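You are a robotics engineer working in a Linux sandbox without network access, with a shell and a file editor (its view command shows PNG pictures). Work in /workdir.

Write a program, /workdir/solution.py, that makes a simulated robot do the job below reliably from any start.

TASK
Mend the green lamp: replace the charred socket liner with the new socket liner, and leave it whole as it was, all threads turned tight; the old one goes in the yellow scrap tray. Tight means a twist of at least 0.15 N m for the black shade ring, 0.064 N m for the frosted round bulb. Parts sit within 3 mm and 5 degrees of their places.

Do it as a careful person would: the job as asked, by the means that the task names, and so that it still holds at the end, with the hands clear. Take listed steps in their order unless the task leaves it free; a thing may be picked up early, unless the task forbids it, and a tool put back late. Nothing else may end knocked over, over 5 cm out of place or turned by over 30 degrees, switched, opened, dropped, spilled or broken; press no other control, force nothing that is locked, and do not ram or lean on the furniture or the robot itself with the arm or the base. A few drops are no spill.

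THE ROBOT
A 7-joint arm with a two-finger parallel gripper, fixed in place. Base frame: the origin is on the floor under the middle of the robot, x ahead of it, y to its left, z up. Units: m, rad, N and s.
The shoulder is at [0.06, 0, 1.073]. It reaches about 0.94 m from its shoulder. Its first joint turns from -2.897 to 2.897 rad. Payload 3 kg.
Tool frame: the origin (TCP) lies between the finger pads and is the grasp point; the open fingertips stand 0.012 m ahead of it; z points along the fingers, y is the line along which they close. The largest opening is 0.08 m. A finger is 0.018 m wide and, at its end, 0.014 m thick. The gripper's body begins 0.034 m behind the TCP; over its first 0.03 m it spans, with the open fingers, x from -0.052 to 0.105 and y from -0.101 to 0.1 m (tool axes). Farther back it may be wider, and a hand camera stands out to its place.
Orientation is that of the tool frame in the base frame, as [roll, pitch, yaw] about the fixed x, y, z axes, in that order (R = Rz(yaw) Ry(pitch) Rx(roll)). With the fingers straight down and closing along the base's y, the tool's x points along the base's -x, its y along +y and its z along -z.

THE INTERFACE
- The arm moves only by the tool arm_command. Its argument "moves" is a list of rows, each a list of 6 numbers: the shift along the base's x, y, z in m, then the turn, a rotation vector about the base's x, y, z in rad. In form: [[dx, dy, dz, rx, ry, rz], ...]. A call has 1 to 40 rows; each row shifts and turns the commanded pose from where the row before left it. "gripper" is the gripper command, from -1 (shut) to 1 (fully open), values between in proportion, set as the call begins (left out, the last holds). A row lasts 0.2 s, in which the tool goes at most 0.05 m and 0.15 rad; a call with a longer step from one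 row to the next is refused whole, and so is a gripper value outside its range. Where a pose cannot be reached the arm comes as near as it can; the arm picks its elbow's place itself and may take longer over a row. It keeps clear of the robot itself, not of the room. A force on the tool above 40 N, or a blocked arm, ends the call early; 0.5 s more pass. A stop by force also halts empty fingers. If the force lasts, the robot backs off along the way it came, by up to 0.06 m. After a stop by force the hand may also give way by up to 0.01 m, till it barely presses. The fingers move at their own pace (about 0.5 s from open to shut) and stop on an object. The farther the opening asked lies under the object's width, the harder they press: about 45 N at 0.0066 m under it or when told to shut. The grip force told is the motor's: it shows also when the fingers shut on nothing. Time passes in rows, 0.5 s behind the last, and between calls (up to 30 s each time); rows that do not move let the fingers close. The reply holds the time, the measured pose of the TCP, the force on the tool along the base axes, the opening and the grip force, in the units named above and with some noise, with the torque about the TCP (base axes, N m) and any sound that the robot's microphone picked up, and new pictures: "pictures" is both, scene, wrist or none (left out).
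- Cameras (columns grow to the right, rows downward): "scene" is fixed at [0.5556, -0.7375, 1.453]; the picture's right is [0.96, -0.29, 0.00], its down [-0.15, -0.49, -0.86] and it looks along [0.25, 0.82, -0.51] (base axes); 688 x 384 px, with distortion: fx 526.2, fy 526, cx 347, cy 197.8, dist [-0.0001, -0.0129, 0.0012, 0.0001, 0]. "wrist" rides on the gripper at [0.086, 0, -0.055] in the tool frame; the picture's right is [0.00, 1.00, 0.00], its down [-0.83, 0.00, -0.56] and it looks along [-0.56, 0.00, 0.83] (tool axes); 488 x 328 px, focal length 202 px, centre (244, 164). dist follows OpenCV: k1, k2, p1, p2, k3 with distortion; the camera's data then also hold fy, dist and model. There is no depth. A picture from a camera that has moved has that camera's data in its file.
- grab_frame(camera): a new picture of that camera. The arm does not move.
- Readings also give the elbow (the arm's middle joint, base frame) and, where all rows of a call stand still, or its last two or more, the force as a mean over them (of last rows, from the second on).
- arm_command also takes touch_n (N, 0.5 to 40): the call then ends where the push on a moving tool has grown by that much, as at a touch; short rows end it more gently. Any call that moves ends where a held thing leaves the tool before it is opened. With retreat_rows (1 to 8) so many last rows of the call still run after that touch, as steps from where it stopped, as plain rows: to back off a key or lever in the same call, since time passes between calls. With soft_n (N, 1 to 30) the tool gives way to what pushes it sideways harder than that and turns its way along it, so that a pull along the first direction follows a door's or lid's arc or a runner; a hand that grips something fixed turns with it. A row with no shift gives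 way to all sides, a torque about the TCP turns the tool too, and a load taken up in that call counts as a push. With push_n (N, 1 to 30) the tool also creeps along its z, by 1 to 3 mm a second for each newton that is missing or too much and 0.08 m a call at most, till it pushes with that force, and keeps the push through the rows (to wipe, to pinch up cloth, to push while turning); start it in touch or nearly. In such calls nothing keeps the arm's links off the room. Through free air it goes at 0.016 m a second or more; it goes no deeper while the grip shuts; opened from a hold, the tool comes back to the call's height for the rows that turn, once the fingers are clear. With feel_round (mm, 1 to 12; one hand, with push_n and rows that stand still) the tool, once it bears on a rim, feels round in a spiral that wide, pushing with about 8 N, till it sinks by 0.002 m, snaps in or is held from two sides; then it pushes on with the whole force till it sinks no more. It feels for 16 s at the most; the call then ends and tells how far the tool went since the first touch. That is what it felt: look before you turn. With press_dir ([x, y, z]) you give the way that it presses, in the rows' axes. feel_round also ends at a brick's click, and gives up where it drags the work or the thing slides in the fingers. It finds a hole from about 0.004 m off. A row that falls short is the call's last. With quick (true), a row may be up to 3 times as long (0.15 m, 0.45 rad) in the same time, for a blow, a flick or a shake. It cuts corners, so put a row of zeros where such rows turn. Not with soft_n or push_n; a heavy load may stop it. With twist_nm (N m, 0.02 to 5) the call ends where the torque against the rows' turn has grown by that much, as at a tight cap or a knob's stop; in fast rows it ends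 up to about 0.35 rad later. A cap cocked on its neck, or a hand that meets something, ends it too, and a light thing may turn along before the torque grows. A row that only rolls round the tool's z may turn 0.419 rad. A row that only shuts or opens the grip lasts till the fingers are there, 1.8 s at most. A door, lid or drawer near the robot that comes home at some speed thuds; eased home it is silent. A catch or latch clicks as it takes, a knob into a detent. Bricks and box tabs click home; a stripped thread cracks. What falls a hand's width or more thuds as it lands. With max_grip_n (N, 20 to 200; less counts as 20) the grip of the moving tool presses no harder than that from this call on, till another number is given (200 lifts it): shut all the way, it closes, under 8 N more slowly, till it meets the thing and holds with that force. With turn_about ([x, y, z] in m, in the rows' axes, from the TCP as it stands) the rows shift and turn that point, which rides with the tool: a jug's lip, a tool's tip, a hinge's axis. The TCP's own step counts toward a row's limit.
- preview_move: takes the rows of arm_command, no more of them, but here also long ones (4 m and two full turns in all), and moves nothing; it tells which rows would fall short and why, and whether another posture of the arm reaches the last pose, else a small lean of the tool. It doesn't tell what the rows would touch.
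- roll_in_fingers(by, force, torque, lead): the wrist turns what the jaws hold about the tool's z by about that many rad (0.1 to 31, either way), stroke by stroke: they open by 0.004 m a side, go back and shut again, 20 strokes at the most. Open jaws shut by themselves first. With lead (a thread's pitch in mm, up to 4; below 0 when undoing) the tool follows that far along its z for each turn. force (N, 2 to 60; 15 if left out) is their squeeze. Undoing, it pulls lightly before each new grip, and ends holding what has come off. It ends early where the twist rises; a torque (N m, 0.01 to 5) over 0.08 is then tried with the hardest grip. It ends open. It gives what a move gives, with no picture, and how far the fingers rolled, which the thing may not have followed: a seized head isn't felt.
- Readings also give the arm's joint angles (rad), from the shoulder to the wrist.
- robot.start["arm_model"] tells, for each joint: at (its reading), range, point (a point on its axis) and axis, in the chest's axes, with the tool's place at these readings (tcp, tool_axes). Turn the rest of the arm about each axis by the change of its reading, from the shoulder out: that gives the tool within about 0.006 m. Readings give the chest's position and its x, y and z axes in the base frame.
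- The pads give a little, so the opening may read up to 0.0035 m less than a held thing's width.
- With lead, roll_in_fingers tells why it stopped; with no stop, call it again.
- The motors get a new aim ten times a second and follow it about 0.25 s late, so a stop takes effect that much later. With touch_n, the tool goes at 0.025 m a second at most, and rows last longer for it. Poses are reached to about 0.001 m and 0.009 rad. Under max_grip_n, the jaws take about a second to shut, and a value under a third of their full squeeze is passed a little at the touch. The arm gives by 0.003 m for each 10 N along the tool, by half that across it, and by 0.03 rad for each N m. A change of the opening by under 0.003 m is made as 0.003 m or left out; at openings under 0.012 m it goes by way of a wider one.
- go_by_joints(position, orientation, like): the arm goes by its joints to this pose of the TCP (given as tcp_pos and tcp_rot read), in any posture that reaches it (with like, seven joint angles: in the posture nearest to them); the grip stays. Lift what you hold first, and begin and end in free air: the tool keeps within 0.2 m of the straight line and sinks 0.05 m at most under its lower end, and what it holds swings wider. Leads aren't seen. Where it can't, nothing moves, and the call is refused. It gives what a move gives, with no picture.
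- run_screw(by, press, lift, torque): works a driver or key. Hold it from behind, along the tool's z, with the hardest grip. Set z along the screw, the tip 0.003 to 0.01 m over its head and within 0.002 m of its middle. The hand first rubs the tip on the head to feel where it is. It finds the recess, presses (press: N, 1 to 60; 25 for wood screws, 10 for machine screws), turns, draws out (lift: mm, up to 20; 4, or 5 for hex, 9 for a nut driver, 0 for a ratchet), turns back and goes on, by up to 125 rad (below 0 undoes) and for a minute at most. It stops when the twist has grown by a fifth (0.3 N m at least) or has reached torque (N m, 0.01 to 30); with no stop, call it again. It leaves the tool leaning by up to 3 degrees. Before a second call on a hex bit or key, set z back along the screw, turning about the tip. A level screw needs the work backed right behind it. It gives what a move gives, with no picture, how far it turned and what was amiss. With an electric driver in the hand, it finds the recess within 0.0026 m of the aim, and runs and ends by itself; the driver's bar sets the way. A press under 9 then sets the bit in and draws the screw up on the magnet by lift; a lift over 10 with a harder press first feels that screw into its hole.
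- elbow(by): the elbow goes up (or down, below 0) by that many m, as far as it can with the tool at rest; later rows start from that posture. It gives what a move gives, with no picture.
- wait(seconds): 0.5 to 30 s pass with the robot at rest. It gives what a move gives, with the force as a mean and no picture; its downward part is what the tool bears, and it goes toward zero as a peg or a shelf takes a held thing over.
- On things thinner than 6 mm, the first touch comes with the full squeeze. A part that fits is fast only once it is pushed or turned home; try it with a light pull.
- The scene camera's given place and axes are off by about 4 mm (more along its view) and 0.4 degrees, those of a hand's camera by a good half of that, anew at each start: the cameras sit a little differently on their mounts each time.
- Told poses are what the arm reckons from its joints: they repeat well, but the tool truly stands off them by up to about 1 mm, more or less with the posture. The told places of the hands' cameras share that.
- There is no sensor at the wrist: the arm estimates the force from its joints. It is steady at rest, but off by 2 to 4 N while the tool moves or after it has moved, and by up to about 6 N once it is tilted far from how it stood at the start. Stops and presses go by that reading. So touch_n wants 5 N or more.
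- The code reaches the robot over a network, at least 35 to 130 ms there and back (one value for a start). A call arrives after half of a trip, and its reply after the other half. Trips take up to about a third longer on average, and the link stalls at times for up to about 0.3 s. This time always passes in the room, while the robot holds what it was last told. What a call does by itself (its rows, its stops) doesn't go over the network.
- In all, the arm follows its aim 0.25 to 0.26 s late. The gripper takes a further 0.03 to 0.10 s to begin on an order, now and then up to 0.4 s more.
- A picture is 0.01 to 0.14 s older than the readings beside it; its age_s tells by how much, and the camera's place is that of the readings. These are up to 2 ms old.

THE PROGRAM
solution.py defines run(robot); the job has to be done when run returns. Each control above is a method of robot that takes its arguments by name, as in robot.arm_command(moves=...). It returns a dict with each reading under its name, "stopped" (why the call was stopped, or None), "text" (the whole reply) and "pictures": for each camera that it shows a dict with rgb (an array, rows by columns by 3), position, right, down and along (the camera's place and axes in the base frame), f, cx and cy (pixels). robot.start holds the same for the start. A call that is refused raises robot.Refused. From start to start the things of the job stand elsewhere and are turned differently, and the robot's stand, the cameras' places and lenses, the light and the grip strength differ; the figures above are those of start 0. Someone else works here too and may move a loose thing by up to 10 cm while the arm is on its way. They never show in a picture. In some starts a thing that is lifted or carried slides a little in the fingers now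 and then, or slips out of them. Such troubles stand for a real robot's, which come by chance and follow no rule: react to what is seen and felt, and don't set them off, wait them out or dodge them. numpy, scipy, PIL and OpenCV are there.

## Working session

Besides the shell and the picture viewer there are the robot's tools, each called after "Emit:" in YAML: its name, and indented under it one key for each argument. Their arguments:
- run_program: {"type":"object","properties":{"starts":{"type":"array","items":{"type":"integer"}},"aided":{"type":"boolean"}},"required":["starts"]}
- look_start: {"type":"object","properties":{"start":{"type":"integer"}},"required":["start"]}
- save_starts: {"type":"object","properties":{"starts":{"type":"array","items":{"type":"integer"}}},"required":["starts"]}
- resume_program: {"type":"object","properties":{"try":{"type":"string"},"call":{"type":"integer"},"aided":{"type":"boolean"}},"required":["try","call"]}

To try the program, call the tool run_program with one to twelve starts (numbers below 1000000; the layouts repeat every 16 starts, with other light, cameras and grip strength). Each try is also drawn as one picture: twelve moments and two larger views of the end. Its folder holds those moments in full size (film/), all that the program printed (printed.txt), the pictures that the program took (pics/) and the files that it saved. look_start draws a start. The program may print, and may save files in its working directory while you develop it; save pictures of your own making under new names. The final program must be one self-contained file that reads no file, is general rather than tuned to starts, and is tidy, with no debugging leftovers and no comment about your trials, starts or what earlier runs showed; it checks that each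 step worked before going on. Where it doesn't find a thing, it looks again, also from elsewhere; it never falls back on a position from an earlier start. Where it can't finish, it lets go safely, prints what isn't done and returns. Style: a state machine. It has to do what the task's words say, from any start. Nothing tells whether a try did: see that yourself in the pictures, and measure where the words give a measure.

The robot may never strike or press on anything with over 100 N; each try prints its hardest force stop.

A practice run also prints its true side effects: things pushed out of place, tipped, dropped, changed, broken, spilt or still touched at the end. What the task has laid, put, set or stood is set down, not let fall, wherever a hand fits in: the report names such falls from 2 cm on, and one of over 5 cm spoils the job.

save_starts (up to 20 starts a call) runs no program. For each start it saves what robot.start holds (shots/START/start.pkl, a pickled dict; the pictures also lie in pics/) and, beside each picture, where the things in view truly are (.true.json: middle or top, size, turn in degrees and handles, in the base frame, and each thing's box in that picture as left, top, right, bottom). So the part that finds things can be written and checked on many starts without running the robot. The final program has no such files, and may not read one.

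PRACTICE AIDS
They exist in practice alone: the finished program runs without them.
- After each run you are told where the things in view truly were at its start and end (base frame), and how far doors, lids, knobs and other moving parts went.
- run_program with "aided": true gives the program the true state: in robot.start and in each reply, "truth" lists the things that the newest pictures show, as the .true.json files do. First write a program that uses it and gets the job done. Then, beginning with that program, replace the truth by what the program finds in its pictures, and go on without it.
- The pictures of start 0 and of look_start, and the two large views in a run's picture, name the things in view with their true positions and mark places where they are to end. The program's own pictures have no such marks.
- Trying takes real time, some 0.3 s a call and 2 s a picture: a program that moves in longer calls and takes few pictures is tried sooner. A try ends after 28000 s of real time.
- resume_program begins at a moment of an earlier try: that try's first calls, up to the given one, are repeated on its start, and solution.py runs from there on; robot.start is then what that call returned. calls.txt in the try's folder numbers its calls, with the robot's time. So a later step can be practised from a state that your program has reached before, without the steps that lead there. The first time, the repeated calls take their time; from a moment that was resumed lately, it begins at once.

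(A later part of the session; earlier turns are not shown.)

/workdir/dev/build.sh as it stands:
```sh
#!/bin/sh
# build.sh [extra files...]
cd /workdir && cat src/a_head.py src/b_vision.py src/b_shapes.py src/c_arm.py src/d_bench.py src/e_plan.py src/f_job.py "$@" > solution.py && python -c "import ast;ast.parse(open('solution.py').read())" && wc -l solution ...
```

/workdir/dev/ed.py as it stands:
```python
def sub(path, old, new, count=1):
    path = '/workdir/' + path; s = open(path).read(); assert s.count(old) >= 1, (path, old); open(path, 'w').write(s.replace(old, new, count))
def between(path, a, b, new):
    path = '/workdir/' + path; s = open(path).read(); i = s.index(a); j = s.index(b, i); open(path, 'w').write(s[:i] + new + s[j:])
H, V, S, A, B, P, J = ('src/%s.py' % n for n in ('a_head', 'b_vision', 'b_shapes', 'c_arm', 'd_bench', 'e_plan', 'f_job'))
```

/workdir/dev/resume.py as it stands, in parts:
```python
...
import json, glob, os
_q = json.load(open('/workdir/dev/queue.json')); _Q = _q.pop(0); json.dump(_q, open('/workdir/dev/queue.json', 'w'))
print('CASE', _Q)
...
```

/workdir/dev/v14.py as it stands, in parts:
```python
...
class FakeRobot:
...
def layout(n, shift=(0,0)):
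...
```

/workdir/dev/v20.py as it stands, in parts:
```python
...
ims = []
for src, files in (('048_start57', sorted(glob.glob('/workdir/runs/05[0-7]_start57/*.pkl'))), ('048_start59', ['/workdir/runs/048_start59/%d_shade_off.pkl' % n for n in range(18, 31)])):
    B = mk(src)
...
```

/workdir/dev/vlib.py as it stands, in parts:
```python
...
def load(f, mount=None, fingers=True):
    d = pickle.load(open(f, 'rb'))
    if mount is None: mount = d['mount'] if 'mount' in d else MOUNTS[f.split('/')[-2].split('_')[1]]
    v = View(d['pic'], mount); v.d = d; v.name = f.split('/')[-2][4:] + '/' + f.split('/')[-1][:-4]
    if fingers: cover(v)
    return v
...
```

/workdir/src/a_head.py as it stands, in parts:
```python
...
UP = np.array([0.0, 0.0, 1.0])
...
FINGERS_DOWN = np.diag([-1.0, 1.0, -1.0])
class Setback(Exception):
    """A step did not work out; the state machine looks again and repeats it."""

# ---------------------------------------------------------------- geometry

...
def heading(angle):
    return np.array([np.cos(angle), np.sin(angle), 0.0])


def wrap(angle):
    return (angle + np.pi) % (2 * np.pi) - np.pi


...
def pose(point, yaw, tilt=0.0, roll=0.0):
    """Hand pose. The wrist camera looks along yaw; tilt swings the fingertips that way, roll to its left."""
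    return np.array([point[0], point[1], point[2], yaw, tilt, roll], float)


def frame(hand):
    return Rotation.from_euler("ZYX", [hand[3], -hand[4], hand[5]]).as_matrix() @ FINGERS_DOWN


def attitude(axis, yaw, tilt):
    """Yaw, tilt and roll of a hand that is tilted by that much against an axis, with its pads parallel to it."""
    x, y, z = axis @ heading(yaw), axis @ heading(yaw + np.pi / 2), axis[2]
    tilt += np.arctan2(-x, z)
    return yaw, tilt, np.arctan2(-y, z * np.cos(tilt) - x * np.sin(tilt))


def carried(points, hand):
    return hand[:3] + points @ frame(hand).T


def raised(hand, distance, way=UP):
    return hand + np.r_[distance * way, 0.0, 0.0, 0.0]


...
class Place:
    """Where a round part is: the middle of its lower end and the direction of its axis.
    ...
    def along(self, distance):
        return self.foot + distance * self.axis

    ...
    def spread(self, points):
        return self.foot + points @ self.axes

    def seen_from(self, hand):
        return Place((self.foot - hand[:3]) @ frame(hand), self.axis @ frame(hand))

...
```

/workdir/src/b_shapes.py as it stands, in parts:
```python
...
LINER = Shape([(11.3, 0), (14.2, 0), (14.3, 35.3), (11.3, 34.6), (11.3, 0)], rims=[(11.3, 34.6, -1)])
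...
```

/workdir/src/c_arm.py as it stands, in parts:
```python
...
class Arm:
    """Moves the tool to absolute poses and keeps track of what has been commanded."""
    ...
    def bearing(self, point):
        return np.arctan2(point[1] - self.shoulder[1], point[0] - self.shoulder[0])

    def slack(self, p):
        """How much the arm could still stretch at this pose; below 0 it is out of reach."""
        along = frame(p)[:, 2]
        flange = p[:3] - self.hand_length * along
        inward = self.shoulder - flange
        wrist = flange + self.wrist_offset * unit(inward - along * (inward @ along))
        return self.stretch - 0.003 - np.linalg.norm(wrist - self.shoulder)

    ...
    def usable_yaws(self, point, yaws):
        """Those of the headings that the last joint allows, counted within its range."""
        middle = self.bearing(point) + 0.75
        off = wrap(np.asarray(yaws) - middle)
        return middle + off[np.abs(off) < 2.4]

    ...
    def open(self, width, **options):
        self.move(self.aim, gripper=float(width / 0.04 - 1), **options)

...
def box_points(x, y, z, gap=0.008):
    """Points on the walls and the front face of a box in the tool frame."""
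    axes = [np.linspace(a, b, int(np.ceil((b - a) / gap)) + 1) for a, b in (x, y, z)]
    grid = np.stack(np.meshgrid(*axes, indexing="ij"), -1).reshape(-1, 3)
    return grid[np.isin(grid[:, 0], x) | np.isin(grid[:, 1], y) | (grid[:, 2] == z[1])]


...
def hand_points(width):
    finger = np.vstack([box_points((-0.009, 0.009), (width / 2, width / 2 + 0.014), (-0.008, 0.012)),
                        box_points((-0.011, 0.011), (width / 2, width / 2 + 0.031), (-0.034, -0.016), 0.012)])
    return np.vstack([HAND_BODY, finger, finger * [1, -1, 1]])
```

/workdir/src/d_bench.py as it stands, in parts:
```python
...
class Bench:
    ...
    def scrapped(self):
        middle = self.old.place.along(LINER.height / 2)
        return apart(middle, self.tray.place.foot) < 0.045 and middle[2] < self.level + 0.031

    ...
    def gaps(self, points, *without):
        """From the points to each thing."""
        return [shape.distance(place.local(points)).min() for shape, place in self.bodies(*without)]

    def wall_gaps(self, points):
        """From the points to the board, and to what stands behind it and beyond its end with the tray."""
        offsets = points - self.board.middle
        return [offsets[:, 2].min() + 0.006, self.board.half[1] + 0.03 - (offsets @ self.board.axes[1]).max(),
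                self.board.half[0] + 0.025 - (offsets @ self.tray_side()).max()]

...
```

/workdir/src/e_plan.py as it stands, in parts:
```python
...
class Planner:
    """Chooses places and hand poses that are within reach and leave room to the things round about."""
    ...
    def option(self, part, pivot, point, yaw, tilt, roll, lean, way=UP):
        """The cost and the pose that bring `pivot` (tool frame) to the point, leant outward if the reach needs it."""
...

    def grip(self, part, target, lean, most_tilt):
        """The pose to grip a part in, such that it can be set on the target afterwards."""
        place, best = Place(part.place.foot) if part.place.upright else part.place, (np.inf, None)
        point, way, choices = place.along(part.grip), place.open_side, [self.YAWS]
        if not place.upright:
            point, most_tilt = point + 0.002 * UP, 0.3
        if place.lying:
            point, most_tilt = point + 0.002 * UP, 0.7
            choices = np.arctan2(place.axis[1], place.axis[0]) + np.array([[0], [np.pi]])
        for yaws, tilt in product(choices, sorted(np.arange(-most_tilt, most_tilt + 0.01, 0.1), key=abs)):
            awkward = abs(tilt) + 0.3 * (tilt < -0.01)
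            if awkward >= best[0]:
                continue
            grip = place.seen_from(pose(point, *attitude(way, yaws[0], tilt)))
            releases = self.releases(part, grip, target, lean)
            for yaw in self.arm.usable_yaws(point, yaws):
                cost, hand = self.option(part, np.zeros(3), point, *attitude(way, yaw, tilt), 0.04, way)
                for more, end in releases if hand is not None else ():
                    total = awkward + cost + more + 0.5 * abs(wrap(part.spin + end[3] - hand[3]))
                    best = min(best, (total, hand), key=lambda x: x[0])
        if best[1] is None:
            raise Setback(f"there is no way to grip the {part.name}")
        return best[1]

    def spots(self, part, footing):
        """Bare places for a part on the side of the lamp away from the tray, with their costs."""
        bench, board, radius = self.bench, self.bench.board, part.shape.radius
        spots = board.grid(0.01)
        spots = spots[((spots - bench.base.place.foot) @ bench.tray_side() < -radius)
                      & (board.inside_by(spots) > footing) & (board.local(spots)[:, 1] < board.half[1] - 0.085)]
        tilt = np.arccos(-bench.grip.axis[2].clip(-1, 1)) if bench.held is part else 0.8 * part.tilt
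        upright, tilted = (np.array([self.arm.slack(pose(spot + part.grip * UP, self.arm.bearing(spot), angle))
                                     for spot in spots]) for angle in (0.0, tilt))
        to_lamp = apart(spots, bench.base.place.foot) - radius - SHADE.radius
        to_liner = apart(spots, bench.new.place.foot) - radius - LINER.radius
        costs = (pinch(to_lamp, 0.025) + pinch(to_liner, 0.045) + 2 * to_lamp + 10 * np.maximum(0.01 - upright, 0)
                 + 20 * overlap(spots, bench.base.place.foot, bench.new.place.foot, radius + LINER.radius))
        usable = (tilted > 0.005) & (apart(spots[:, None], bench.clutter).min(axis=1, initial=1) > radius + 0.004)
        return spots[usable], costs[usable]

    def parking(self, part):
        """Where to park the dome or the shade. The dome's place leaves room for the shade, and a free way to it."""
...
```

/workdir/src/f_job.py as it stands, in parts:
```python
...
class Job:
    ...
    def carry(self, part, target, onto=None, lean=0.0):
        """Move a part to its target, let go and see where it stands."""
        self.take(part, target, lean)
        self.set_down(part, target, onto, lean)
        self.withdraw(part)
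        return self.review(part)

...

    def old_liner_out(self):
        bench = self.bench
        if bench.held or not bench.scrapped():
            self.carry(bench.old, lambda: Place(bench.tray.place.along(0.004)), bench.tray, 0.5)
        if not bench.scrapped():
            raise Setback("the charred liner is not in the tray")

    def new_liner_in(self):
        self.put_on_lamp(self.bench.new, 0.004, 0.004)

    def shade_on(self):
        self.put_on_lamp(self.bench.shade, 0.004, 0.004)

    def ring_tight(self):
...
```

View /workdir/dev/v.png

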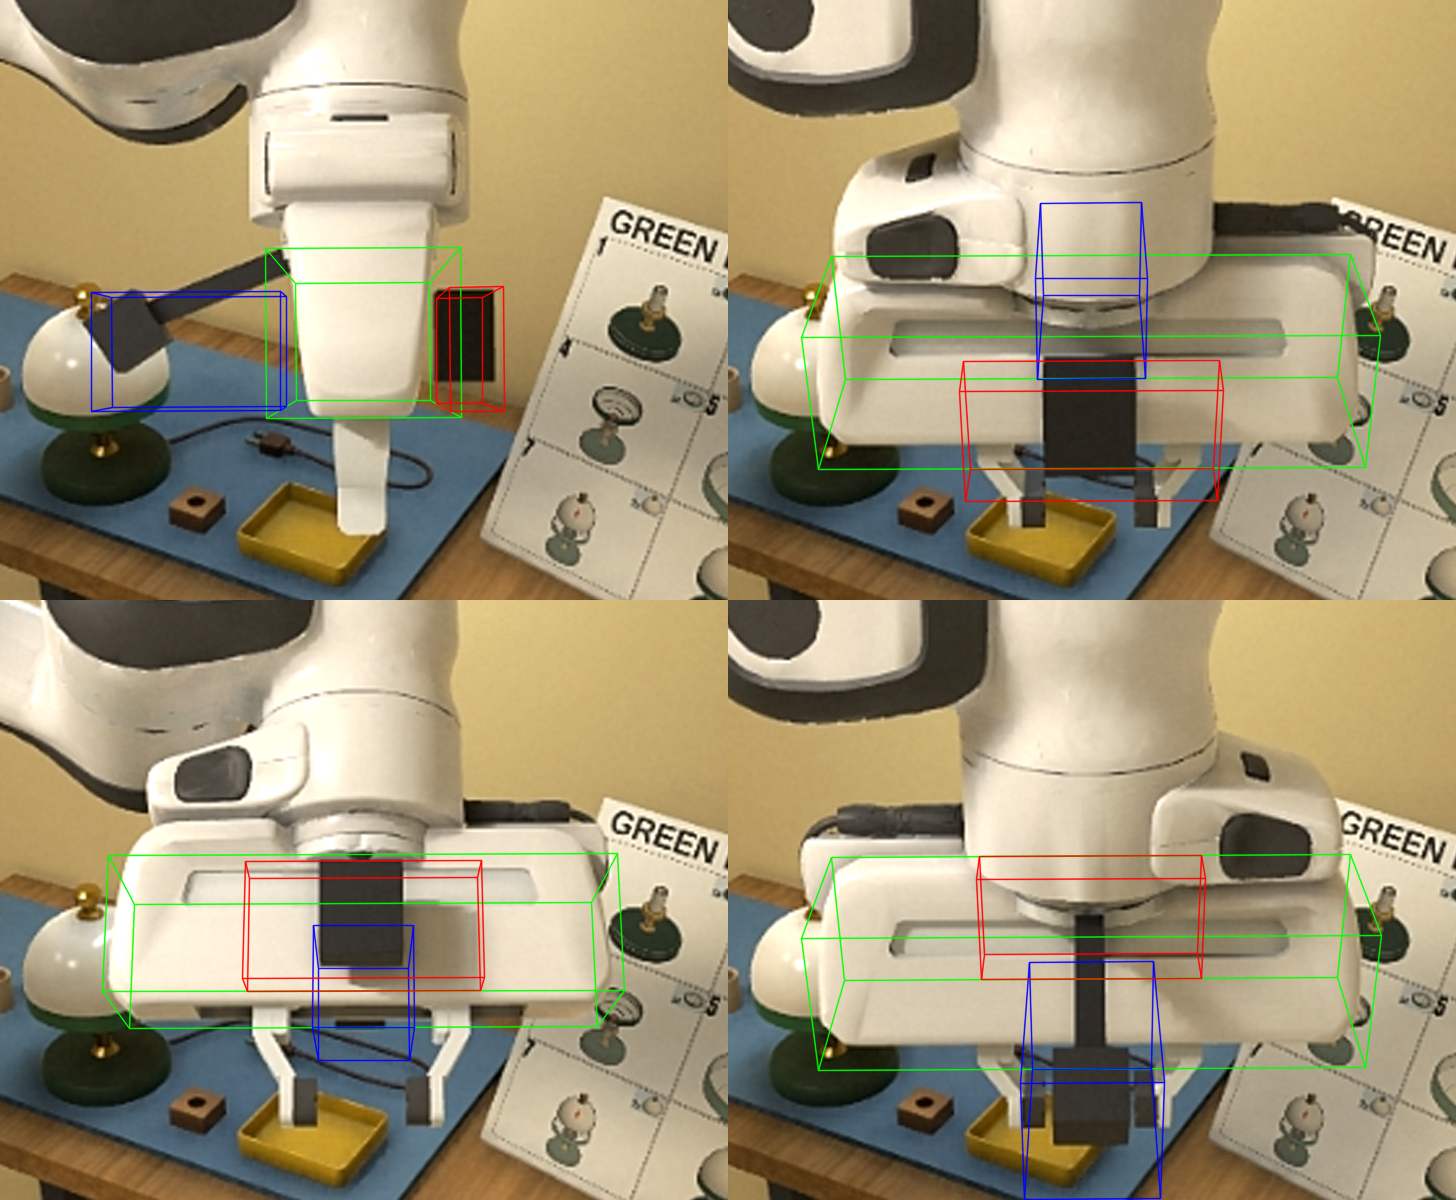

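```bash
cd /workdir && python - <<'E'
import sys; sys.path.insert(0,'dev')
from ed import *
between(A, 'HAND_BODY = ', '@lru_cache', '''HAND_BODY = np.vstack([box_points((-0.022, 0.022), (-0.101, 0.101), (-0.045, -0.034), 0.012),
                       box_points((-0.03, 0.03), (-0.102, 0.102), (-0.1, -0.056), 0.015),
                       box_points((-0.054, -0.03), (-0.019, 0.019), (-0.08, -0.042), 0.014),
                       box_points((0.03, 0.07), (-0.008, 0.008), (-0.09, -0.062), 0.016),
                       box_points((0.07, 0.107), (-0.016, 0.016), (-0.08, -0.045), 0.014),
                       box_points((-0.06, 0.06), (-0.06, 0.06), (-0.28, -0.12), 0.03)])


''')
E
cat > dev/v23.py <<'E'
from v14 import *
rng = np.random.default_rng(0)
def to_pose(point, R):
    yaw, pitch, roll = Rotation.from_matrix(R @ FINGERS_DOWN).as_euler('ZYX'); return pose(point, yaw, -pitch, roll)
for n in (1000, 1009, 1004):
    arm = Arm(FakeRobot(n)); B, L = layout(n); P = Planner(arm, B); arm.aim = pose(L + 0.25 * UP, arm.bearing(L))
    B.dome.place = P.parking(B.dome); B.dome.seated = False; B.shade.place = P.parking(B.shade); B.bulb.place = Place(B.block.place.foot); B.old.lost = True
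    def ok(hand, opening=0.036):
        if not len(arm.usable_yaws(hand, [hand[3]])) or min(arm.slack(hand), arm.slack(raised(hand, HOVER))) < 0.001: return False
        pts = carried(hand_points(opening), hand)
        if min(B.wall_gaps(pts)) < 0.005: return False
        return all(min(B.gaps(pts + dz * UP)) > 0.0005 for dz in (0, .02, .04))
    res = Counter(); N = Counter()
    for k in range(70):
        lying = k % 2; c = L + rng.uniform(0.06, 0.17) * U + rng.uniform(-0.06, 0.08) * V; a = rng.uniform(0, 6.3)
        pl = Place(c + 0.0143 * UP - 0.0176 * heading(a), heading(a)) if lying else Place(c)
        if min(B.gaps(pl.spread(LINER.points))) < 0: continue
        N[lying] += 1; T = np.arange(-0.7, 0.71, 0.1)
        if not lying:
            f = lambda hs, ts: any(ok(pose(pl.along(h), y, t)) for h in hs for t in ts for y in P.YAWS)
            r = {'s base': f([0.022], T[1:-1])}; r['s high'] = r['s base'] or f([0.031], T[1:-1]); r['s tilt'] = r['s high'] or f([0.022, 0.031], [-.9, -.8, -.7, .7, .8, .9])
        else:
            def f(hs, rolls):
                return any(ok(to_pose(pl.along(h) + (0.004 + 0.012 * abs(r)) * UP, Rotation.from_rotvec(r * pl.axis).as_matrix() @ frame(pose(c, y, t)))) for h in hs for r in rolls for t in T for y in (a, a + np.pi))
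            r = {'l base': f([0.022], [0])}; r['l shift'] = r['l base'] or f([0.006, 0.013, 0.029], [0]); r['l roll'] = r['l shift'] or f([0.006, 0.0176, 0.029], [-0.3, 0.3])
            e = any(ok(pose(pl.along(0.0176) + 0.006 * UP, y, t), 0.044) for t in T for y in (a + np.pi / 2, a - np.pi / 2))
            r['l shift+end'] = r['l shift'] or e; r['l all'] = r['l roll'] or e
        for key, val in r.items(): res[key] += val
    print(n, dict(N), dict(res), flush=True)
E
cd dev && time python v23.py
```

```text
1000 {1: 17, 0: 18} {'l base': 9, 'l shift': 12, 'l roll': 13, 'l shift+end': 12, 'l all': 13, 's base': 17, 's high': 18, 's tilt': 18}
1009 {0: 24, 1: 14} {'s base': 23, 's high': 24, 's tilt': 24, 'l base': 9, 'l shift': 10, 'l roll': 11, 'l shift+end': 12, 'l all': 12}
1004 {1: 21, 0: 25} {'l base': 0, 'l shift': 0, 'l roll': 1, 'l shift+end': 0, 'l all': 1, 's base': 3, 's high': 3, 's tilt': 3}
real	0m7.848s
user	0m7.827s
sys	0m0.204s
```

```bash
cd /workdir && python - <<'E'
import sys; sys.path.insert(0,'dev')
from ed import *
sub(H, '''# ---------------------------------------------------------------- geometry''', '''class NoGrip(Setback):
    """A part is out of reach or hemmed in."""


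# ---------------------------------------------------------------- geometry''')
between(P, "    def grip(self", "    def spots(", '''    def grip(self, part, target, lean, most_tilt):
        """The pose to grip a part in, such that it can be set on the target afterwards."""
        place, best = Place(part.place.foot) if part.place.upright else part.place, (np.inf, None)
        way, higher, headings = place.open_side, 0.0, [self.YAWS]
        shifts = (0.0, 0.008, -0.009) if part.shape is LINER and not part.seated else (0.0,)
        if place.lying:
            higher, most_tilt = 0.004, 0.7
            headings = np.arctan2(place.axis[1], place.axis[0]) + np.array([[0], [np.pi]])
        elif not place.upright:
            higher, most_tilt = 0.002, 0.3
        tilts = sorted(np.arange(-most_tilt, most_tilt + 0.01, 0.1), key=abs)
        for shift, yaws, tilt in product(shifts, headings, tilts):
            awkward = abs(tilt) + 0.3 * (tilt < -0.01) + 6 * (shift != 0)
            if awkward >= best[0]:
                continue
            point = place.along(part.grip + shift) + higher * UP
            releases = self.releases(part, place.seen_from(pose(point, *attitude(way, yaws[0], tilt))), target, lean)
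            for yaw in self.arm.usable_yaws(point, yaws):
                cost, hand = self.option(part, np.zeros(3), point, *attitude(way, yaw, tilt), 0.04, way)
                for more, end in releases if hand is not None else ():
                    total = awkward + cost + more + 0.5 * abs(wrap(part.spin + end[3] - hand[3]))
                    best = min(best, (total, hand), key=lambda x: x[0])
        if best[1] is None:
            raise NoGrip(f"there is no way to grip the {part.name}")
        return best[1]

''')
between(J, "    def old_liner_out(", "    def new_liner_in", '''    def old_liner_out(self):
        """A liner that has fallen is set down properly. If the parked parts hem it in, the last check returns to it."""
        bench = self.bench
        try:
            self.carry(bench.old, lambda: Place(bench.tray.place.along(0.004)), bench.tray, 0.5)
        except NoGrip:
            if not bench.old.seated and not bench.dome.seated:
                return
            raise
        if not bench.scrapped():
            raise Setback("the charred liner is not in the tray")

''')
import json
q = [dict(run='048_start57', look=21, slips=[d]) for d in (0.008,0.03,0.06,0.09,0.12,0.15,0.18)]
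json.dump(q, open('/workdir/dev/queue.json','w'))
E
sh dev/build.sh dev/hook.py dev/resume.py; cd dev; python v14.py $(seq 1000 1015) > /tmp/plans.txt; grep -c SETBACK /tmp/plans.txt; grep -E "charre|new li" /tmp/plans.txt | cut -c1-150
```

```text
1461 solution.py
0
   charre to [218. -10.] pick [-0.42 -0.    0.  ] gap 7 slack 168 | put [-0.11  0.    0.  ] gap 5 slack 89 spin 0.00 top 131 t 0.7 0.0
   new li to [0. 0.] pick [-0.36 -0.    0.  ] gap 5 slack 268 | put [-0.16  0.    0.  ] gap 9 slack 168 spin 0.00 top 131 t 0.5 0.0
   charre to [218. -10.] pick [ 0.92 -0.   -0.  ] gap 7 slack 80 | put [1.21 0.   0.  ] gap 5 slack 25 spin -0.00 top 131 t 0.7 0.0
   new li to [0. 0.] pick [ 0.09 -0.   -0.  ] gap 16 slack 98 | put [0.4 0.  0. ] gap 9 slack 80 spin 0.00 top 131 t 0.6 0.0
   charre to [218. -10.] pick [-0.51 -0.    0.  ] gap 7 slack 129 | put [-0.21  0.    0.  ] gap 5 slack 69 spin 0.00 top 131 t 0.6 0.0
   new li to [0. 0.] pick [-0.65 -0.    0.  ] gap 16 slack 79 | put [-0.38  0.    0.  ] gap 9 slack 129 spin 0.00 top 131 t 0.7 0.0
   charre to [218. -10.] pick [-0.46  0.2   0.  ] gap 7 slack 55 | put [-0.2   0.26  0.01] gap 4 slack 4 spin 0.00 top 131 t 0.9 0.1
   new li to [0. 0.] pick [-0.71 -0.    0.  ] gap 16 slack 46 | put [-0.46  0.    0.  ] gap 9 slack 22 spin 0.00 top 131 t 0.7 0.0
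   charre to [218. -10.] pick [-0.66  0.4   0.  ] gap 7 slack 65 | put [-0.41  0.44  0.02] gap 4 slack 1 spin 0.00 top 131 t 1.1 0.1
   new li to [0. 0.] pick [-0.42 -0.    0.  ] gap 16 slack 68 | put [-0.14  0.    0.  ] gap 9 slack 11 spin 0.00 top 131 t 0.6 0.0
   charre to [218. -10.] pick [-0.51 -0.    0.  ] gap 7 slack 128 | put [-0.21  0.    0.  ] gap 5 slack 69 spin 0.00 top 131 t 0.6 0.0
   new li to [0. 0.] pick [-0.26 -0.    0.  ] gap 16 slack 160 | put [0.01 0.   0.  ] gap 9 slack 128 spin 0.00 top 131 t 0.8 0.0
   charre to [218. -10.] pick [-0.53  0.1   0.  ] gap 7 slack 46 | put [-0.26  0.14  0.01] gap 5 slack 4 spin 0.00 top 131 t 0.8 0.0
   new li to [0. 0.] pick [-1.58 -0.    0.  ] gap 16 slack 10 | put [-1.44  0.    0.  ] gap 9 slack 29 spin 0.00 top 131 t 0.4 0.0
   charre to [218. -10.] pick [-0.59 -0.    0.  ] gap 7 slack 35 | put [-0.32  0.04  0.01] gap 5 slack 5 spin 0.00 top 131 t 0.7 0.0
   new li to [0. 0.] pick [-0.82 -0.    0.  ] gap 16 slack 35 | put [-0.59  0.    0.  ] gap 9 slack 35 spin 0.00 top 131 t 0.5 0.0
   charre to [218. -10.] pick [-0.35 -0.    0.  ] gap 7 slack 155 | put [-0.05  0.    0.  ] gap 5 slack 63 spin 0.00 top 131 t 0.6 0.0
   new li to [0. 0.] pick [-0.46 -0.    0.  ] gap 16 slack 141 | put [-0.21  0.    0.  ] gap 9 slack 155 spin 0.00 top 131 t 0.5 0.0
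   charre to [218. -10.] pick [-0.42 -0.    0.  ] gap 7 slack 168 | put [-0.11  0.    0.  ] gap 5 slack 89 spin 0.00 top 131 t 0.6 0.0
   new li to [0. 0.] pick [-0.78 -0.    0.  ] gap 16 slack 106 | put [-0.55  0.    0.  ] gap 9 slack 168 spin 0.00 top 131 t 0.5 0.0
   charre to [218. -10.] pick [-0.44 -0.    0.  ] gap 7 slack 120 | put [-0.15  0.    0.  ] gap 5 slack 46 spin 0.00 top 131 t 0.6 0.0
   new li to [0. 0.] pick [-0.62 -0.    0.  ] gap 12 slack 107 | put [-0.44  0.    0.  ] gap 9 slack 120 spin 0.00 top 131 t 0.6 0.0
   charre to [218. -10.] pick [-0.48 -0.    0.  ] gap 7 slack 227 | put [-0.14  0.    0.  ] gap 5 slack 157 spin 0.00 top 131 t 0.6 0.0
   new li to [0. 0.] pick [ 0.28 -0.   -0.  ] gap 15 slack 177 | put [0.43 0.   0.  ] gap 9 slack 227 spin 0.00 top 131 t 0.6 0.0
   charre to [218. -10.] pick [-0.46  0.1   0.  ] gap 7 slack 51 | put [-0.19  0.1   0.  ] gap 5 slack 14 spin 0.00 top 131 t 0.7 0.0
   new li to [0. 0.] pick [-0.68 -0.    0.  ] gap 16 slack 47 | put [-0.46  0.    0.  ] gap 9 slack 34 spin 0.00 top 131 t 0.5 0.0
   charre to [218. -10.] pick [-0.53  0.1   0.  ] gap 7 slack 46 | put [-0.26  0.14  0.01] gap 5 slack 4 spin 0.00 top 131 t 0.8 0.0
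   new li to [0. 0.] pick [ 0.39 -0.   -0.  ] gap 14 slack 52 | put [0.65 0.   0.  ] gap 9 slack 29 spin 0.00 top 131 t 0.6 0.0
   charre to [218. -10.] pick [ 1.02 -0.   -0.  ] gap 7 slack 168 | put [1.33 0.   0.  ] gap 5 slack 89 spin 0.00 top 131 t 0.8 0.0
   new li to [0. 0.] pick [ 0.42 -0.   -0.  ] gap 16 slack 170 | put [0.63 0.   0.  ] gap 9 slack 168 spin 0.00 top 131 t 0.8 0.0
   charre to [218. -10.] pick [-0.57 -0.    0.  ] gap 7 slack 233 | put [-0.21  0.    0.  ] gap 5 slack 179 spin 0.00 top 131 t 0.7 0.0
   new li to [0. 0.] pick [-1.51 -0.    0.  ] gap 16 slack 253 | put [-1.36  0.    0.  ] gap 9 slack 233 spin 0.00 top 131 t 0.7 0.0
```

Emit:
resume_program:
  try: "048_start57"
  call: 74
  aided: true

```text
start 57: the program ran to its end; ended at 269 s after 37 calls; force stops 0; side effects: none; picture: runs/074_start57/film.png
truly, at the start (base frame, m): new socket liner middle [0.462, 0.572, 0.768], turned 55.0 degrees; green enamel shade middle [0.636, 0.438, 0.831], turned -45.0 degrees; opal lamp dome middle [0.636, 0.438, 0.886], turned -45.0 degrees; yellow scrap tray top [0.783, 0.277, 0.755], turned 45.0 degrees
truly, at the end (base frame, m): new socket liner middle [0.462, 0.572, 0.768], turned 55.0 degrees; green enamel shade middle [0.471, 0.695, 0.777], turned -45.0 degrees; opal lamp dome middle [0.598, 0.582, 0.798], turned -45.0 degrees; brass socket shell middle [0.471, 0.695, 0.77], turned -45.0 degrees; black shade ring middle [0.471, 0.695, 0.772], turned -44.0 degrees; frosted round bulb middle [0.699, 0.339, 0.789], turned 135.0 degrees; charred socket liner middle [0.784, 0.277, 0.772], turned 0.0 degrees; yellow scrap tray top [0.784, 0.277, 0.755], turned 45.0 degrees; yellow scrap tray middle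 [0.784, 0.277, 0.762], turned -45.0 degrees; brown lamp cord middle [0.826, 0.407, 0.754]; brown lamp plug middle [0.781, 0.424, 0.758], turned 45.0 degrees; green lamp base middle [0.636, 0.438, 0.795], turned -45.0 degrees; lamp repair board middle [0.682, 0.499, 0.754], turned -45.0 degrees; lamp leaflet middle [1.109, 0.113, 0.873], turned -63.0 degrees
CASE {'run': '048_start57', 'look': 21, 'slips': [0.008]}
LANDED charred socket liner [0.079 0.072 0.017] tilt 0 hand [ 0.013 -0.001]
t=222 Trying to put the charred liner in the scrap tray: a move was stopped: the held thing left the tool (emulated)
t=244 old_liner_out searched charred liner: [0.646 0.429 0.86 ] -> [0.745 0.434 0.749] lean 0.00
The lamp is mended, and the charred liner is in the scrap tray.
t=269 calls 37 pics 7
```

Emit:
resume_program:
  try: "048_start57"
  call: 74
  aided: true

```text
start 57: the program ran to its end; ended at 234 s after 12 calls; force stops 0; side effects: lp burnt was dropped, not set down; picture: runs/075_start57/film.png
truly, at the start (base frame, m): new socket liner middle [0.462, 0.572, 0.768], turned 55.0 degrees; green enamel shade middle [0.636, 0.438, 0.831], turned -45.0 degrees; opal lamp dome middle [0.636, 0.438, 0.886], turned -45.0 degrees; yellow scrap tray top [0.783, 0.277, 0.755], turned 45.0 degrees
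truly, at the end (base frame, m): new socket liner middle [0.462, 0.572, 0.768], turned 55.0 degrees; green enamel shade middle [0.471, 0.695, 0.777], turned -45.0 degrees; opal lamp dome middle [0.598, 0.582, 0.798], turned -45.0 degrees; brass socket shell middle [0.471, 0.695, 0.77], turned -45.0 degrees; black shade ring middle [0.471, 0.695, 0.772], turned -44.0 degrees; frosted round bulb middle [0.699, 0.339, 0.789], turned 135.0 degrees; charred socket liner middle [0.758, 0.412, 0.765], turned -145.0 degrees; yellow scrap tray top [0.783, 0.277, 0.755], turned 45.0 degrees; green lamp base middle [0.636, 0.438, 0.795], turned -45.0 degrees; lamp repair board middle [0.682, 0.499, 0.754], turned -45.0 degrees; brown lamp plug middle [0.781, 0.424, 0.758], turned 45.0 degrees; brown lamp cord middle [0.826, 0.407, 0.754]; yellow scrap tray middle [0.783, 0.277, 0.762], turned -45.0 degrees
CASE {'run': '048_start57', 'look': 21, 'slips': [0.03]}
LANDED charred socket liner [0.105 0.067 0.014] tilt 90 hand [ 0.036 -0.002]
t=222 Trying to put the charred liner in the scrap tray: a move was stopped: the held thing left the tool (emulated)
t=234 old_liner_out searched charred liner: [0.661 0.412 0.86 ] -> [0.769 0.398 0.764] lean 1.54
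The lamp is mended, and the charred liner is in the scrap tray.
t=234 calls 12 pics 2
```

Emit:
resume_program:
  try: "048_start57"
  call: 74
  aided: true

```text
start 57: the program ran to its end; ended at 275 s after 31 calls; force stops 0; side effects: none; picture: runs/076_start57/film.png
truly, at the start (base frame, m): new socket liner middle [0.462, 0.572, 0.768], turned 55.0 degrees; green enamel shade middle [0.636, 0.438, 0.831], turned -45.0 degrees; opal lamp dome middle [0.636, 0.438, 0.886], turned -45.0 degrees; yellow scrap tray top [0.783, 0.277, 0.755], turned 45.0 degrees
truly, at the end (base frame, m): new socket liner middle [0.462, 0.572, 0.768], turned 55.0 degrees; green enamel shade middle [0.471, 0.695, 0.777], turned -45.0 degrees; opal lamp dome middle [0.598, 0.582, 0.798], turned -45.0 degrees; brass socket shell middle [0.471, 0.695, 0.77], turned -45.0 degrees; black shade ring middle [0.471, 0.695, 0.772], turned -44.0 degrees; frosted round bulb middle [0.699, 0.339, 0.789], turned 135.0 degrees; charred socket liner middle [0.784, 0.276, 0.769], turned 23.0 degrees; yellow scrap tray top [0.784, 0.277, 0.755], turned 45.0 degrees; yellow scrap tray middle [0.784, 0.277, 0.762], turned -45.0 degrees; brown lamp cord middle [0.826, 0.407, 0.754]; brown lamp plug middle [0.781, 0.424, 0.758], turned 45.0 degrees; green lamp base middle [0.636, 0.438, 0.795], turned -45.0 degrees; lamp repair board middle [0.682, 0.499, 0.754], turned -45.0 degrees; lamp leaflet middle [1.109, 0.113, 0.873], turned -63.0 degrees
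CASE {'run': '048_start57', 'look': 21, 'slips': [0.06]}
LANDED charred socket liner [0.082 0.068 0.014] tilt 90 hand [ 0.065 -0.004]
t=222 Trying to put the charred liner in the scrap tray: a move was stopped: the held thing left the tool (emulated)
t=227 old_liner_out searched charred liner: [0.68  0.39  0.859] -> [0.756 0.418 0.766] lean 1.56
t=239 Trying to put the charred liner in the scrap tray: the arm does not reach its aim
The lamp is mended, and the charred liner is in the scrap tray.
t=275 calls 31 pics 5
```

Emit:
resume_program:
  try: "048_start57"
  call: 74
  aided: true

```text
start 57: the program ran to its end; ended at 259 s after 25 calls; force stops 0; side effects: none; picture: runs/077_start57/film.png
truly, at the start (base frame, m): new socket liner middle [0.462, 0.572, 0.768], turned 55.0 degrees; green enamel shade middle [0.636, 0.438, 0.831], turned -45.0 degrees; opal lamp dome middle [0.636, 0.438, 0.886], turned -45.0 degrees; yellow scrap tray top [0.783, 0.277, 0.755], turned 45.0 degrees
truly, at the end (base frame, m): new socket liner middle [0.462, 0.572, 0.768], turned 55.0 degrees; green enamel shade middle [0.471, 0.695, 0.777], turned -45.0 degrees; opal lamp dome middle [0.598, 0.582, 0.798], turned -45.0 degrees; brass socket shell middle [0.471, 0.695, 0.77], turned -45.0 degrees; black shade ring middle [0.471, 0.695, 0.772], turned -44.0 degrees; frosted round bulb middle [0.699, 0.339, 0.789], turned 135.0 degrees; charred socket liner middle [0.784, 0.277, 0.772], turned -42.0 degrees; yellow scrap tray top [0.784, 0.277, 0.755], turned 45.0 degrees; yellow scrap tray middle [0.784, 0.277, 0.762], turned -45.0 degrees; brown lamp cord middle [0.826, 0.407, 0.754]; brown lamp plug middle [0.781, 0.424, 0.758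], turned 45.0 degrees; green lamp base middle [0.636, 0.438, 0.795], turned -45.0 degrees; lamp repair board middle [0.682, 0.499, 0.754], turned -45.0 degrees; lamp leaflet middle [1.109, 0.113, 0.873], turned -63.0 degrees
CASE {'run': '048_start57', 'look': 21, 'slips': [0.09]}
LANDED charred socket liner [0.079 0.007 0.017] tilt 0 hand [ 0.096 -0.005]
t=222 Trying to put the charred liner in the scrap tray: a move was stopped: the held thing left the tool (emulated)
t=227 old_liner_out searched charred liner: [0.701 0.368 0.86 ] -> [0.698 0.388 0.75 ] lean 0.00
The lamp is mended, and the charred liner is in the scrap tray.
t=259 calls 25 pics 5
```

Emit:
resume_program:
  try: "048_start57"
  call: 74
  aided: true

```text
start 57: the program ran to its end; ended at 270 s after 28 calls; force stops 0; side effects: none; picture: runs/078_start57/film.png
truly, at the start (base frame, m): new socket liner middle [0.462, 0.572, 0.768], turned 55.0 degrees; green enamel shade middle [0.636, 0.438, 0.831], turned -45.0 degrees; opal lamp dome middle [0.636, 0.438, 0.886], turned -45.0 degrees; yellow scrap tray top [0.783, 0.277, 0.755], turned 45.0 degrees
truly, at the end (base frame, m): new socket liner middle [0.462, 0.572, 0.768], turned 55.0 degrees; green enamel shade middle [0.471, 0.695, 0.777], turned -45.0 degrees; opal lamp dome middle [0.598, 0.582, 0.798], turned -45.0 degrees; brass socket shell middle [0.471, 0.695, 0.77], turned -45.0 degrees; black shade ring middle [0.471, 0.695, 0.772], turned -44.0 degrees; frosted round bulb middle [0.7, 0.339, 0.789], turned 136.0 degrees; charred socket liner middle [0.783, 0.276, 0.769], turned -90.0 degrees; yellow scrap tray top [0.784, 0.277, 0.755], turned 45.0 degrees; yellow scrap tray middle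 [0.784, 0.277, 0.762], turned -45.0 degrees; brown lamp cord middle [0.826, 0.407, 0.754]; brown lamp plug middle [0.781, 0.424, 0.758], turned 45.0 degrees; green lamp base middle [0.636, 0.438, 0.795], turned -45.0 degrees; lamp repair board middle [0.682, 0.499, 0.754], turned -45.0 degrees; lamp leaflet middle [1.109, 0.113, 0.873], turned -63.0 degrees
CASE {'run': '048_start57', 'look': 21, 'slips': [0.12]}
LANDED charred socket liner [0.127 0.018 0.014] tilt 90 hand [ 0.126 -0.006]
t=223 Trying to put the charred liner in the scrap tray: a move was stopped: the held thing left the tool (emulated)
t=236 old_liner_out searched charred liner: [0.721 0.346 0.86 ] -> [0.755 0.371 0.763] lean 1.56
The lamp is mended, and the charred liner is in the scrap tray.
t=270 calls 28 pics 6
```

Emit:
resume_program:
  try: "048_start57"
  call: 74
  aided: true

```text
start 57: the program ran to its end; ended at 270 s after 37 calls; force stops 0; side effects: none; picture: runs/079_start57/film.png
truly, at the start (base frame, m): new socket liner middle [0.462, 0.572, 0.768], turned 55.0 degrees; green enamel shade middle [0.636, 0.438, 0.831], turned -45.0 degrees; opal lamp dome middle [0.636, 0.438, 0.886], turned -45.0 degrees; yellow scrap tray top [0.783, 0.277, 0.755], turned 45.0 degrees
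truly, at the end (base frame, m): new socket liner middle [0.462, 0.572, 0.768], turned 55.0 degrees; green enamel shade middle [0.471, 0.695, 0.777], turned -45.0 degrees; opal lamp dome middle [0.598, 0.582, 0.798], turned -45.0 degrees; brass socket shell middle [0.471, 0.695, 0.77], turned -45.0 degrees; black shade ring middle [0.471, 0.695, 0.772], turned -44.0 degrees; frosted round bulb middle [0.699, 0.339, 0.789], turned 135.0 degrees; charred socket liner middle [0.784, 0.277, 0.772], turned 90.0 degrees; yellow scrap tray top [0.784, 0.277, 0.755], turned 45.0 degrees; yellow scrap tray middle [0.784, 0.277, 0.762], turned -45.0 degrees; brown lamp cord middle [0.826, 0.407, 0.754]; brown lamp plug middle [0.781, 0.424, 0.758], turned 45.0 degrees; green lamp base middle [0.636, 0.438, 0.795], turned -45.0 degrees; lamp repair board middle [0.682, 0.499, 0.754], turned -45.0 degrees; lamp leaflet middle [1.109, 0.113, 0.873], turned -63.0 degrees
CASE {'run': '048_start57', 'look': 21, 'slips': [0.15]}
LANDED charred socket liner [ 0.15  -0.008  0.017] tilt 0 hand [ 0.156 -0.008]
t=223 Trying to put the charred liner in the scrap tray: a move was stopped: the held thing left the tool (emulated)
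t=227 old_liner_out searched charred liner: [0.742 0.323 0.86 ] -> [0.738 0.327 0.751] lean 0.00
t=247 Trying to put the charred liner in the scrap tray: the arm does not reach its aim
t=253 Trying to put the charred liner in the scrap tray: the arm does not reach its aim
The lamp is mended, and the charred liner is in the scrap tray.
t=270 calls 37 pics 5
```

Emit:
resume_program:
  try: "048_start57"
  call: 74
  aided: true

```text
start 57: the program ran to its end; ended at 265 s after 25 calls; force stops 0; side effects: lp burnt was dropped, not set down; picture: runs/080_start57/film.png
truly, at the start (base frame, m): new socket liner middle [0.462, 0.572, 0.768], turned 55.0 degrees; green enamel shade middle [0.636, 0.438, 0.831], turned -45.0 degrees; opal lamp dome middle [0.636, 0.438, 0.886], turned -45.0 degrees; yellow scrap tray top [0.783, 0.277, 0.755], turned 45.0 degrees
truly, at the end (base frame, m): new socket liner middle [0.462, 0.572, 0.768], turned 55.0 degrees; green enamel shade middle [0.471, 0.695, 0.777], turned -45.0 degrees; opal lamp dome middle [0.598, 0.582, 0.798], turned -45.0 degrees; brass socket shell middle [0.471, 0.695, 0.77], turned -45.0 degrees; black shade ring middle [0.471, 0.695, 0.772], turned -44.0 degrees; frosted round bulb middle [0.699, 0.339, 0.789], turned 135.0 degrees; charred socket liner middle [0.781, 0.273, 0.769], turned 45.0 degrees; yellow scrap tray top [0.784, 0.277, 0.755], turned 45.0 degrees; yellow scrap tray middle [0.784, 0.277, 0.762], turned -45.0 degrees; brown lamp cord middle [0.826, 0.407, 0.754]; brown lamp plug middle [0.781, 0.424, 0.758], turned 45.0 degrees; green lamp base middle [0.636, 0.438, 0.795], turned -45.0 degrees; lamp repair board middle [0.682, 0.499, 0.754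], turned -45.0 degrees; lamp leaflet middle [1.109, 0.113, 0.873], turned -63.0 degrees
CASE {'run': '048_start57', 'look': 21, 'slips': [0.18]}
LANDED charred socket liner [ 0.217 -0.007  0.018] tilt 90 hand [ 0.186 -0.009]
t=223 Trying to put the charred liner in the scrap tray: a move was stopped: the held thing left the tool (emulated)
t=228 old_liner_out searched charred liner: [0.762 0.302 0.86 ] -> [0.798 0.267 0.768] lean 1.55
The lamp is mended, and the charred liner is in the scrap tray.
t=264 calls 25 pics 5
```

```bash
cd /workdir/runs && for r in 080 076 079; do echo == $r; cut -c1-190 ${r}_start57/log.txt | tail -32; done; python - <<'E'
import pickle
m=pickle.load(open('/workdir/shots/0/start.pkl','rb'))['arm_model']
for k,v in m.items(): print(k,v)
E
```

```text
== 080
    0 SURVEY #0
    0   mount [ 2.4  2.6  6.4 -2.2  1.3  0.5] lamp [0.6367 0.4388 0.7502] | scrap tray [ 0.219 -0.011  0.75 ] | bulb block [ 0.115 -0.025  0.75 ] | new liner [-0.218 -0.028  0.75 ]
    0 DOME_OFF #0
    0 BULB_OUT #0
    0 SHADE_OFF #0
    0 OLD_LINER_OUT #0
  219       #2 arm_ [0.7608, 0.3012, 0.8809] -3.016 w 0.0343 F [-0.8, -0.1, -1.0] Mz 0.04  heard: thud
  223       #4 wait [0.7616, 0.3014, 0.881] -3.014 w 0.0 F [-0.2, -0.1, -1.4] Mz 0.09 
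  223   SETBACK a move was stopped: the held thing left the tool (emulated)
  225       #7 wait [0.7616, 0.3014, 0.8811] -3.014 w 0.0 F [-0.1, -0.2, -1.4] Mz 0.09 
  228   look 01 #10 [0.761, 0.301, 0.936, 0.128, 0.002, 0.002] w 0.0119
  228   SEARCH charred liner [0.762 0.302 0.86 ]
  228   found [0.798 0.267 0.768]
  228 OLD_LINER_OUT #10
  242   look 02 #12 [0.788, 0.276, 0.827, 2.367, -0.104, -0.002] w 0.036
  242     review charred liner | err base [0.7, 0.8, -0.8] old [12.5, -13.0, 13.3] tilt 90
  254   look 03 #17 [0.788, 0.276, 0.827, 2.359, -0.201, -0.005] w 0.0276 grip [11.5  0.   6. ] [-0.98  -0.008 -0.197]
  254     review None | err base [0.7, 0.8, -0.8] old [12.5, -12.3, 13.7] tilt 90
  256   look 04 #19 [0.787, 0.272, 0.827, 2.359, -0.201, -0.005] w 0.0276 grip [11.7  0.2  5.9] [-0.981 -0.008 -0.196]
  256     review scrap tray | err base [0.7, 0.8, -0.8] old [12.0, -12.9, 13.5] tilt 90
  261       #21 arm_ [0.7877, 0.2718, 0.7721] -0.783 w 0.0276 F [0.4, -0.8, 1.0] Mz 0.1 stopped in row 13: the force on the tool changed by as much as w
  262       #22 arm_ [0.7882, 0.2719, 0.7721] -0.783 w 0.0276 F [0.5, -1.0, 2.0] Mz 0.09 stopped in row 3: the force on the tool changed by as much as wa
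  264   look 05 #25 [0.787, 0.272, 0.827, 2.359, -0.201, -0.005] w 0.0353
  264       match charred liner 0.91 [-3.1 -2.2 -0.8] lean 1.575
  264     review charred liner | err base [0.7, 0.8, -0.8] old [12.9, -12.3, 16.8] tilt 90
  264 NEW_LINER_IN #25
  264 SHADE_ON #25
  264 RING_TIGHT #25
  264 BULB_IN #25
  264 DOME_ON #25
  264 CHECK #25
== 076
    0   mount [ 2.4  2.6  6.4 -2.2  1.3  0.5] lamp [0.6367 0.4388 0.7502] | scrap tray [ 0.219 -0.011  0.75 ] | bulb block [ 0.115 -0.025  0.75 ] | new liner [-0.218 -0.028  0.75 ]
    0 DOME_OFF #0
    0 BULB_OUT #0
    0 SHADE_OFF #0
    0 OLD_LINER_OUT #0
  218       #2 arm_ [0.6801, 0.3901, 0.8807] -3.007 w 0.0343 F [0.9, -0.4, 0.6] Mz 0.2  heard: thud
  222       #4 wait [0.6801, 0.3901, 0.8807] -3.007 w 0.0 F [0.8, -0.3, 0.5] Mz 0.2 
  222   SETBACK a move was stopped: the held thing left the tool (emulated)
  224       #7 wait [0.6801, 0.3901, 0.8807] -3.007 w 0.0 F [0.8, -0.5, 0.6] Mz 0.2 
  227   look 01 #10 [0.681, 0.39, 0.936, 0.135, 0.002, -0.001] w 0.0119
  227   SEARCH charred liner [0.68  0.39  0.859]
  227   found [0.756 0.418 0.766]
  227 OLD_LINER_OUT #10
  239   SETBACK the arm does not reach its aim
  241       #14 wait [0.7082, 0.4097, 0.9124] -1.681 w 0.036 F [-0.3, 0.9, 1.5] Mz 0.33 
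  243 OLD_LINER_OUT #16
  250   look 02 #18 [0.739, 0.432, 0.825, 2.452, -0.497, -0.001] w 0.035
  250     review charred liner | err base [0.7, 0.8, -0.8] old [14.4, -12.5, 14.9] tilt 90
  263   look 03 #23 [0.74, 0.431, 0.825, 2.431, -0.398, 0.002] w 0.0273 grip [18.   0.  13.9] [-0.909  0.013 -0.416]
  263     review None | err base [0.7, 0.8, -0.8] old [13.7, -11.2, 16.3] tilt 89
  266   look 04 #25 [0.783, 0.28, 0.829, 1.97, -0.431, 0.004] w 0.0273 grip [17.6 -0.4 13.8] [-0.912  0.01  -0.41 ]
  266     review scrap tray | err base [0.7, 0.8, -0.8] old [7.4, -16.6, 16.6] tilt 87
  271       #27 arm_ [0.7826, 0.2796, 0.7733] -1.174 w 0.0269 F [1.1, 0.2, 0.4] Mz 0.27 stopped in row 14: the force on the tool changed by as much as w
  272       #28 arm_ [0.7822, 0.28, 0.7725] -1.175 w 0.0269 F [0.7, -0.8, 1.3] Mz 0.23 stopped in row 3: the force on the tool changed by as much as wa
  275   look 05 #31 [0.782, 0.28, 0.827, 1.967, -0.422, -0.0] w 0.036
  275     review charred liner | err base [0.7, 0.8, -0.8] old [6.9, -16.5, 16.5] tilt 90
  275 NEW_LINER_IN #31
  275 SHADE_ON #31
  275 RING_TIGHT #31
  275 BULB_IN #31
  275 DOME_ON #31
  275 CHECK #31
== 079
    0 OLD_LINER_OUT #0
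  218       #2 arm_ [0.7413, 0.3233, 0.8809] -3.016 w 0.0343 F [0.7, 0.0, -0.9] Mz 0.13  heard: thud
  223       #4 wait [0.7414, 0.3233, 0.881] -3.016 w 0.0 F [0.7, 0.1, -0.8] Mz 0.13 
  223   SETBACK a move was stopped: the held thing left the tool (emulated)
  224       #7 wait [0.7414, 0.3233, 0.881] -3.016 w 0.0 F [0.7, 0.1, -0.9] Mz 0.13 
  227   look 01 #10 [0.741, 0.323, 0.936, 0.126, 0.002, 0.002] w 0.0119
  227   SEARCH charred liner [0.742 0.323 0.86 ]
  227   found [0.738 0.327 0.751]
  227 OLD_LINER_OUT #10
  233   look 02 #12 [0.737, 0.327, 0.828, -0.52, -0.302, 0.002] w 0.036
  233       match charred liner 0.55 [-0.8  0.7  0.1] lean 0.001
  233     review charred liner | err base [0.7, 0.8, -0.8] old [-0.1, 1.0, 0.5]
  243   look 03 #17 [0.736, 0.328, 0.828, -0.52, -0.302, -0.001] w 0.0273 grip [-8.5  0.2 21.1] [ 0.309  0.003 -0.951]
  243     review None | err base [0.7, 0.8, -0.8] old [1.0, -0.6, -0.6]
  247   SETBACK the arm does not reach its aim
  249       #21 wait [0.7403, 0.3158, 0.8613] 3.075 w 0.0273 F [-0.3, -0.5, 1.2] Mz 0.13 
  250 OLD_LINER_OUT #22
  253   SETBACK the arm does not reach its aim
  254       #26 wait [0.7355, 0.3053, 0.9103] -2.964 w 0.0273 F [-1.0, 1.4, 1.5] Mz 0.2 
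  256 OLD_LINER_OUT #27
  261   look 04 #31 [0.784, 0.274, 0.832, 1.83, -0.318, -0.0] w 0.0273 grip [-7.9 -0.1 21.2] [ 0.311  0.006 -0.95 ]
  261     review scrap tray | err base [0.7, 0.8, -0.8] old [0.3, 0.1, -0.7] tilt 1
  266       #33 arm_ [0.7843, 0.2753, 0.7772] -1.314 w 0.0273 F [0.8, -0.6, 1.5] Mz 0.21 stopped in row 13: the force on the tool changed by as much as w
  268       #34 arm_ [0.7847, 0.2758, 0.7771] -1.312 w 0.0273 F [0.3, -0.8, 2.4] Mz 0.16 stopped in row 3: the force on the tool changed by as much as wa
  270   look 05 #37 [0.784, 0.276, 0.831, 1.83, -0.316, -0.0] w 0.036
  270     review charred liner | err base [0.7, 0.8, -0.8] old [0.8, -0.7, -0.5]
  270 NEW_LINER_IN #37
  270 SHADE_ON #37
  270 RING_TIGHT #37
  270 BULB_IN #37
  270 DOME_ON #37
  270 CHECK #37
at [0.00244, -0.31154, -0.02688, 2.39878, -0.00942, 1.05488, -0.0185]
range [[-2.86234, 2.86234], [-1.72788, 1.72788], [-2.86234, 2.86234], [0.10472, 3.03687], [-2.86234, 2.86234], [-0.57596, 3.12414], [-3.64774, 2.07694]]
point [[0.06, 0.0, 0.0], [0.06, 0.0, 0.0], [-0.0369, -0.0002, 0.3008], [0.0416, -0.0023, 0.3261], [0.4162, -0.01, 0.2082], [0.4162, -0.01, 0.2082], [0.5041, -0.0116, 0.1011]]
axis [[0.0, 0.0, 1.0], [-0.0024, 1.0, 0.0], [-0.3066, -0.0008, 0.9518], [0.0232, 0.9997, 0.0082], [0.8694, -0.0161, -0.4938], [0.0185, 0.9998, 0.0], [-0.0006, 0.0001, -1.0]]
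slides [False, False, False, False, False, False, False]
tcp [0.5041, -0.0116, 0.0011]
tool_axes [[-1.0, 0.0001, 0.0006], [0.0001, 1.0, 0.0001], [-0.0006, 0.0001, -1.0]]
```

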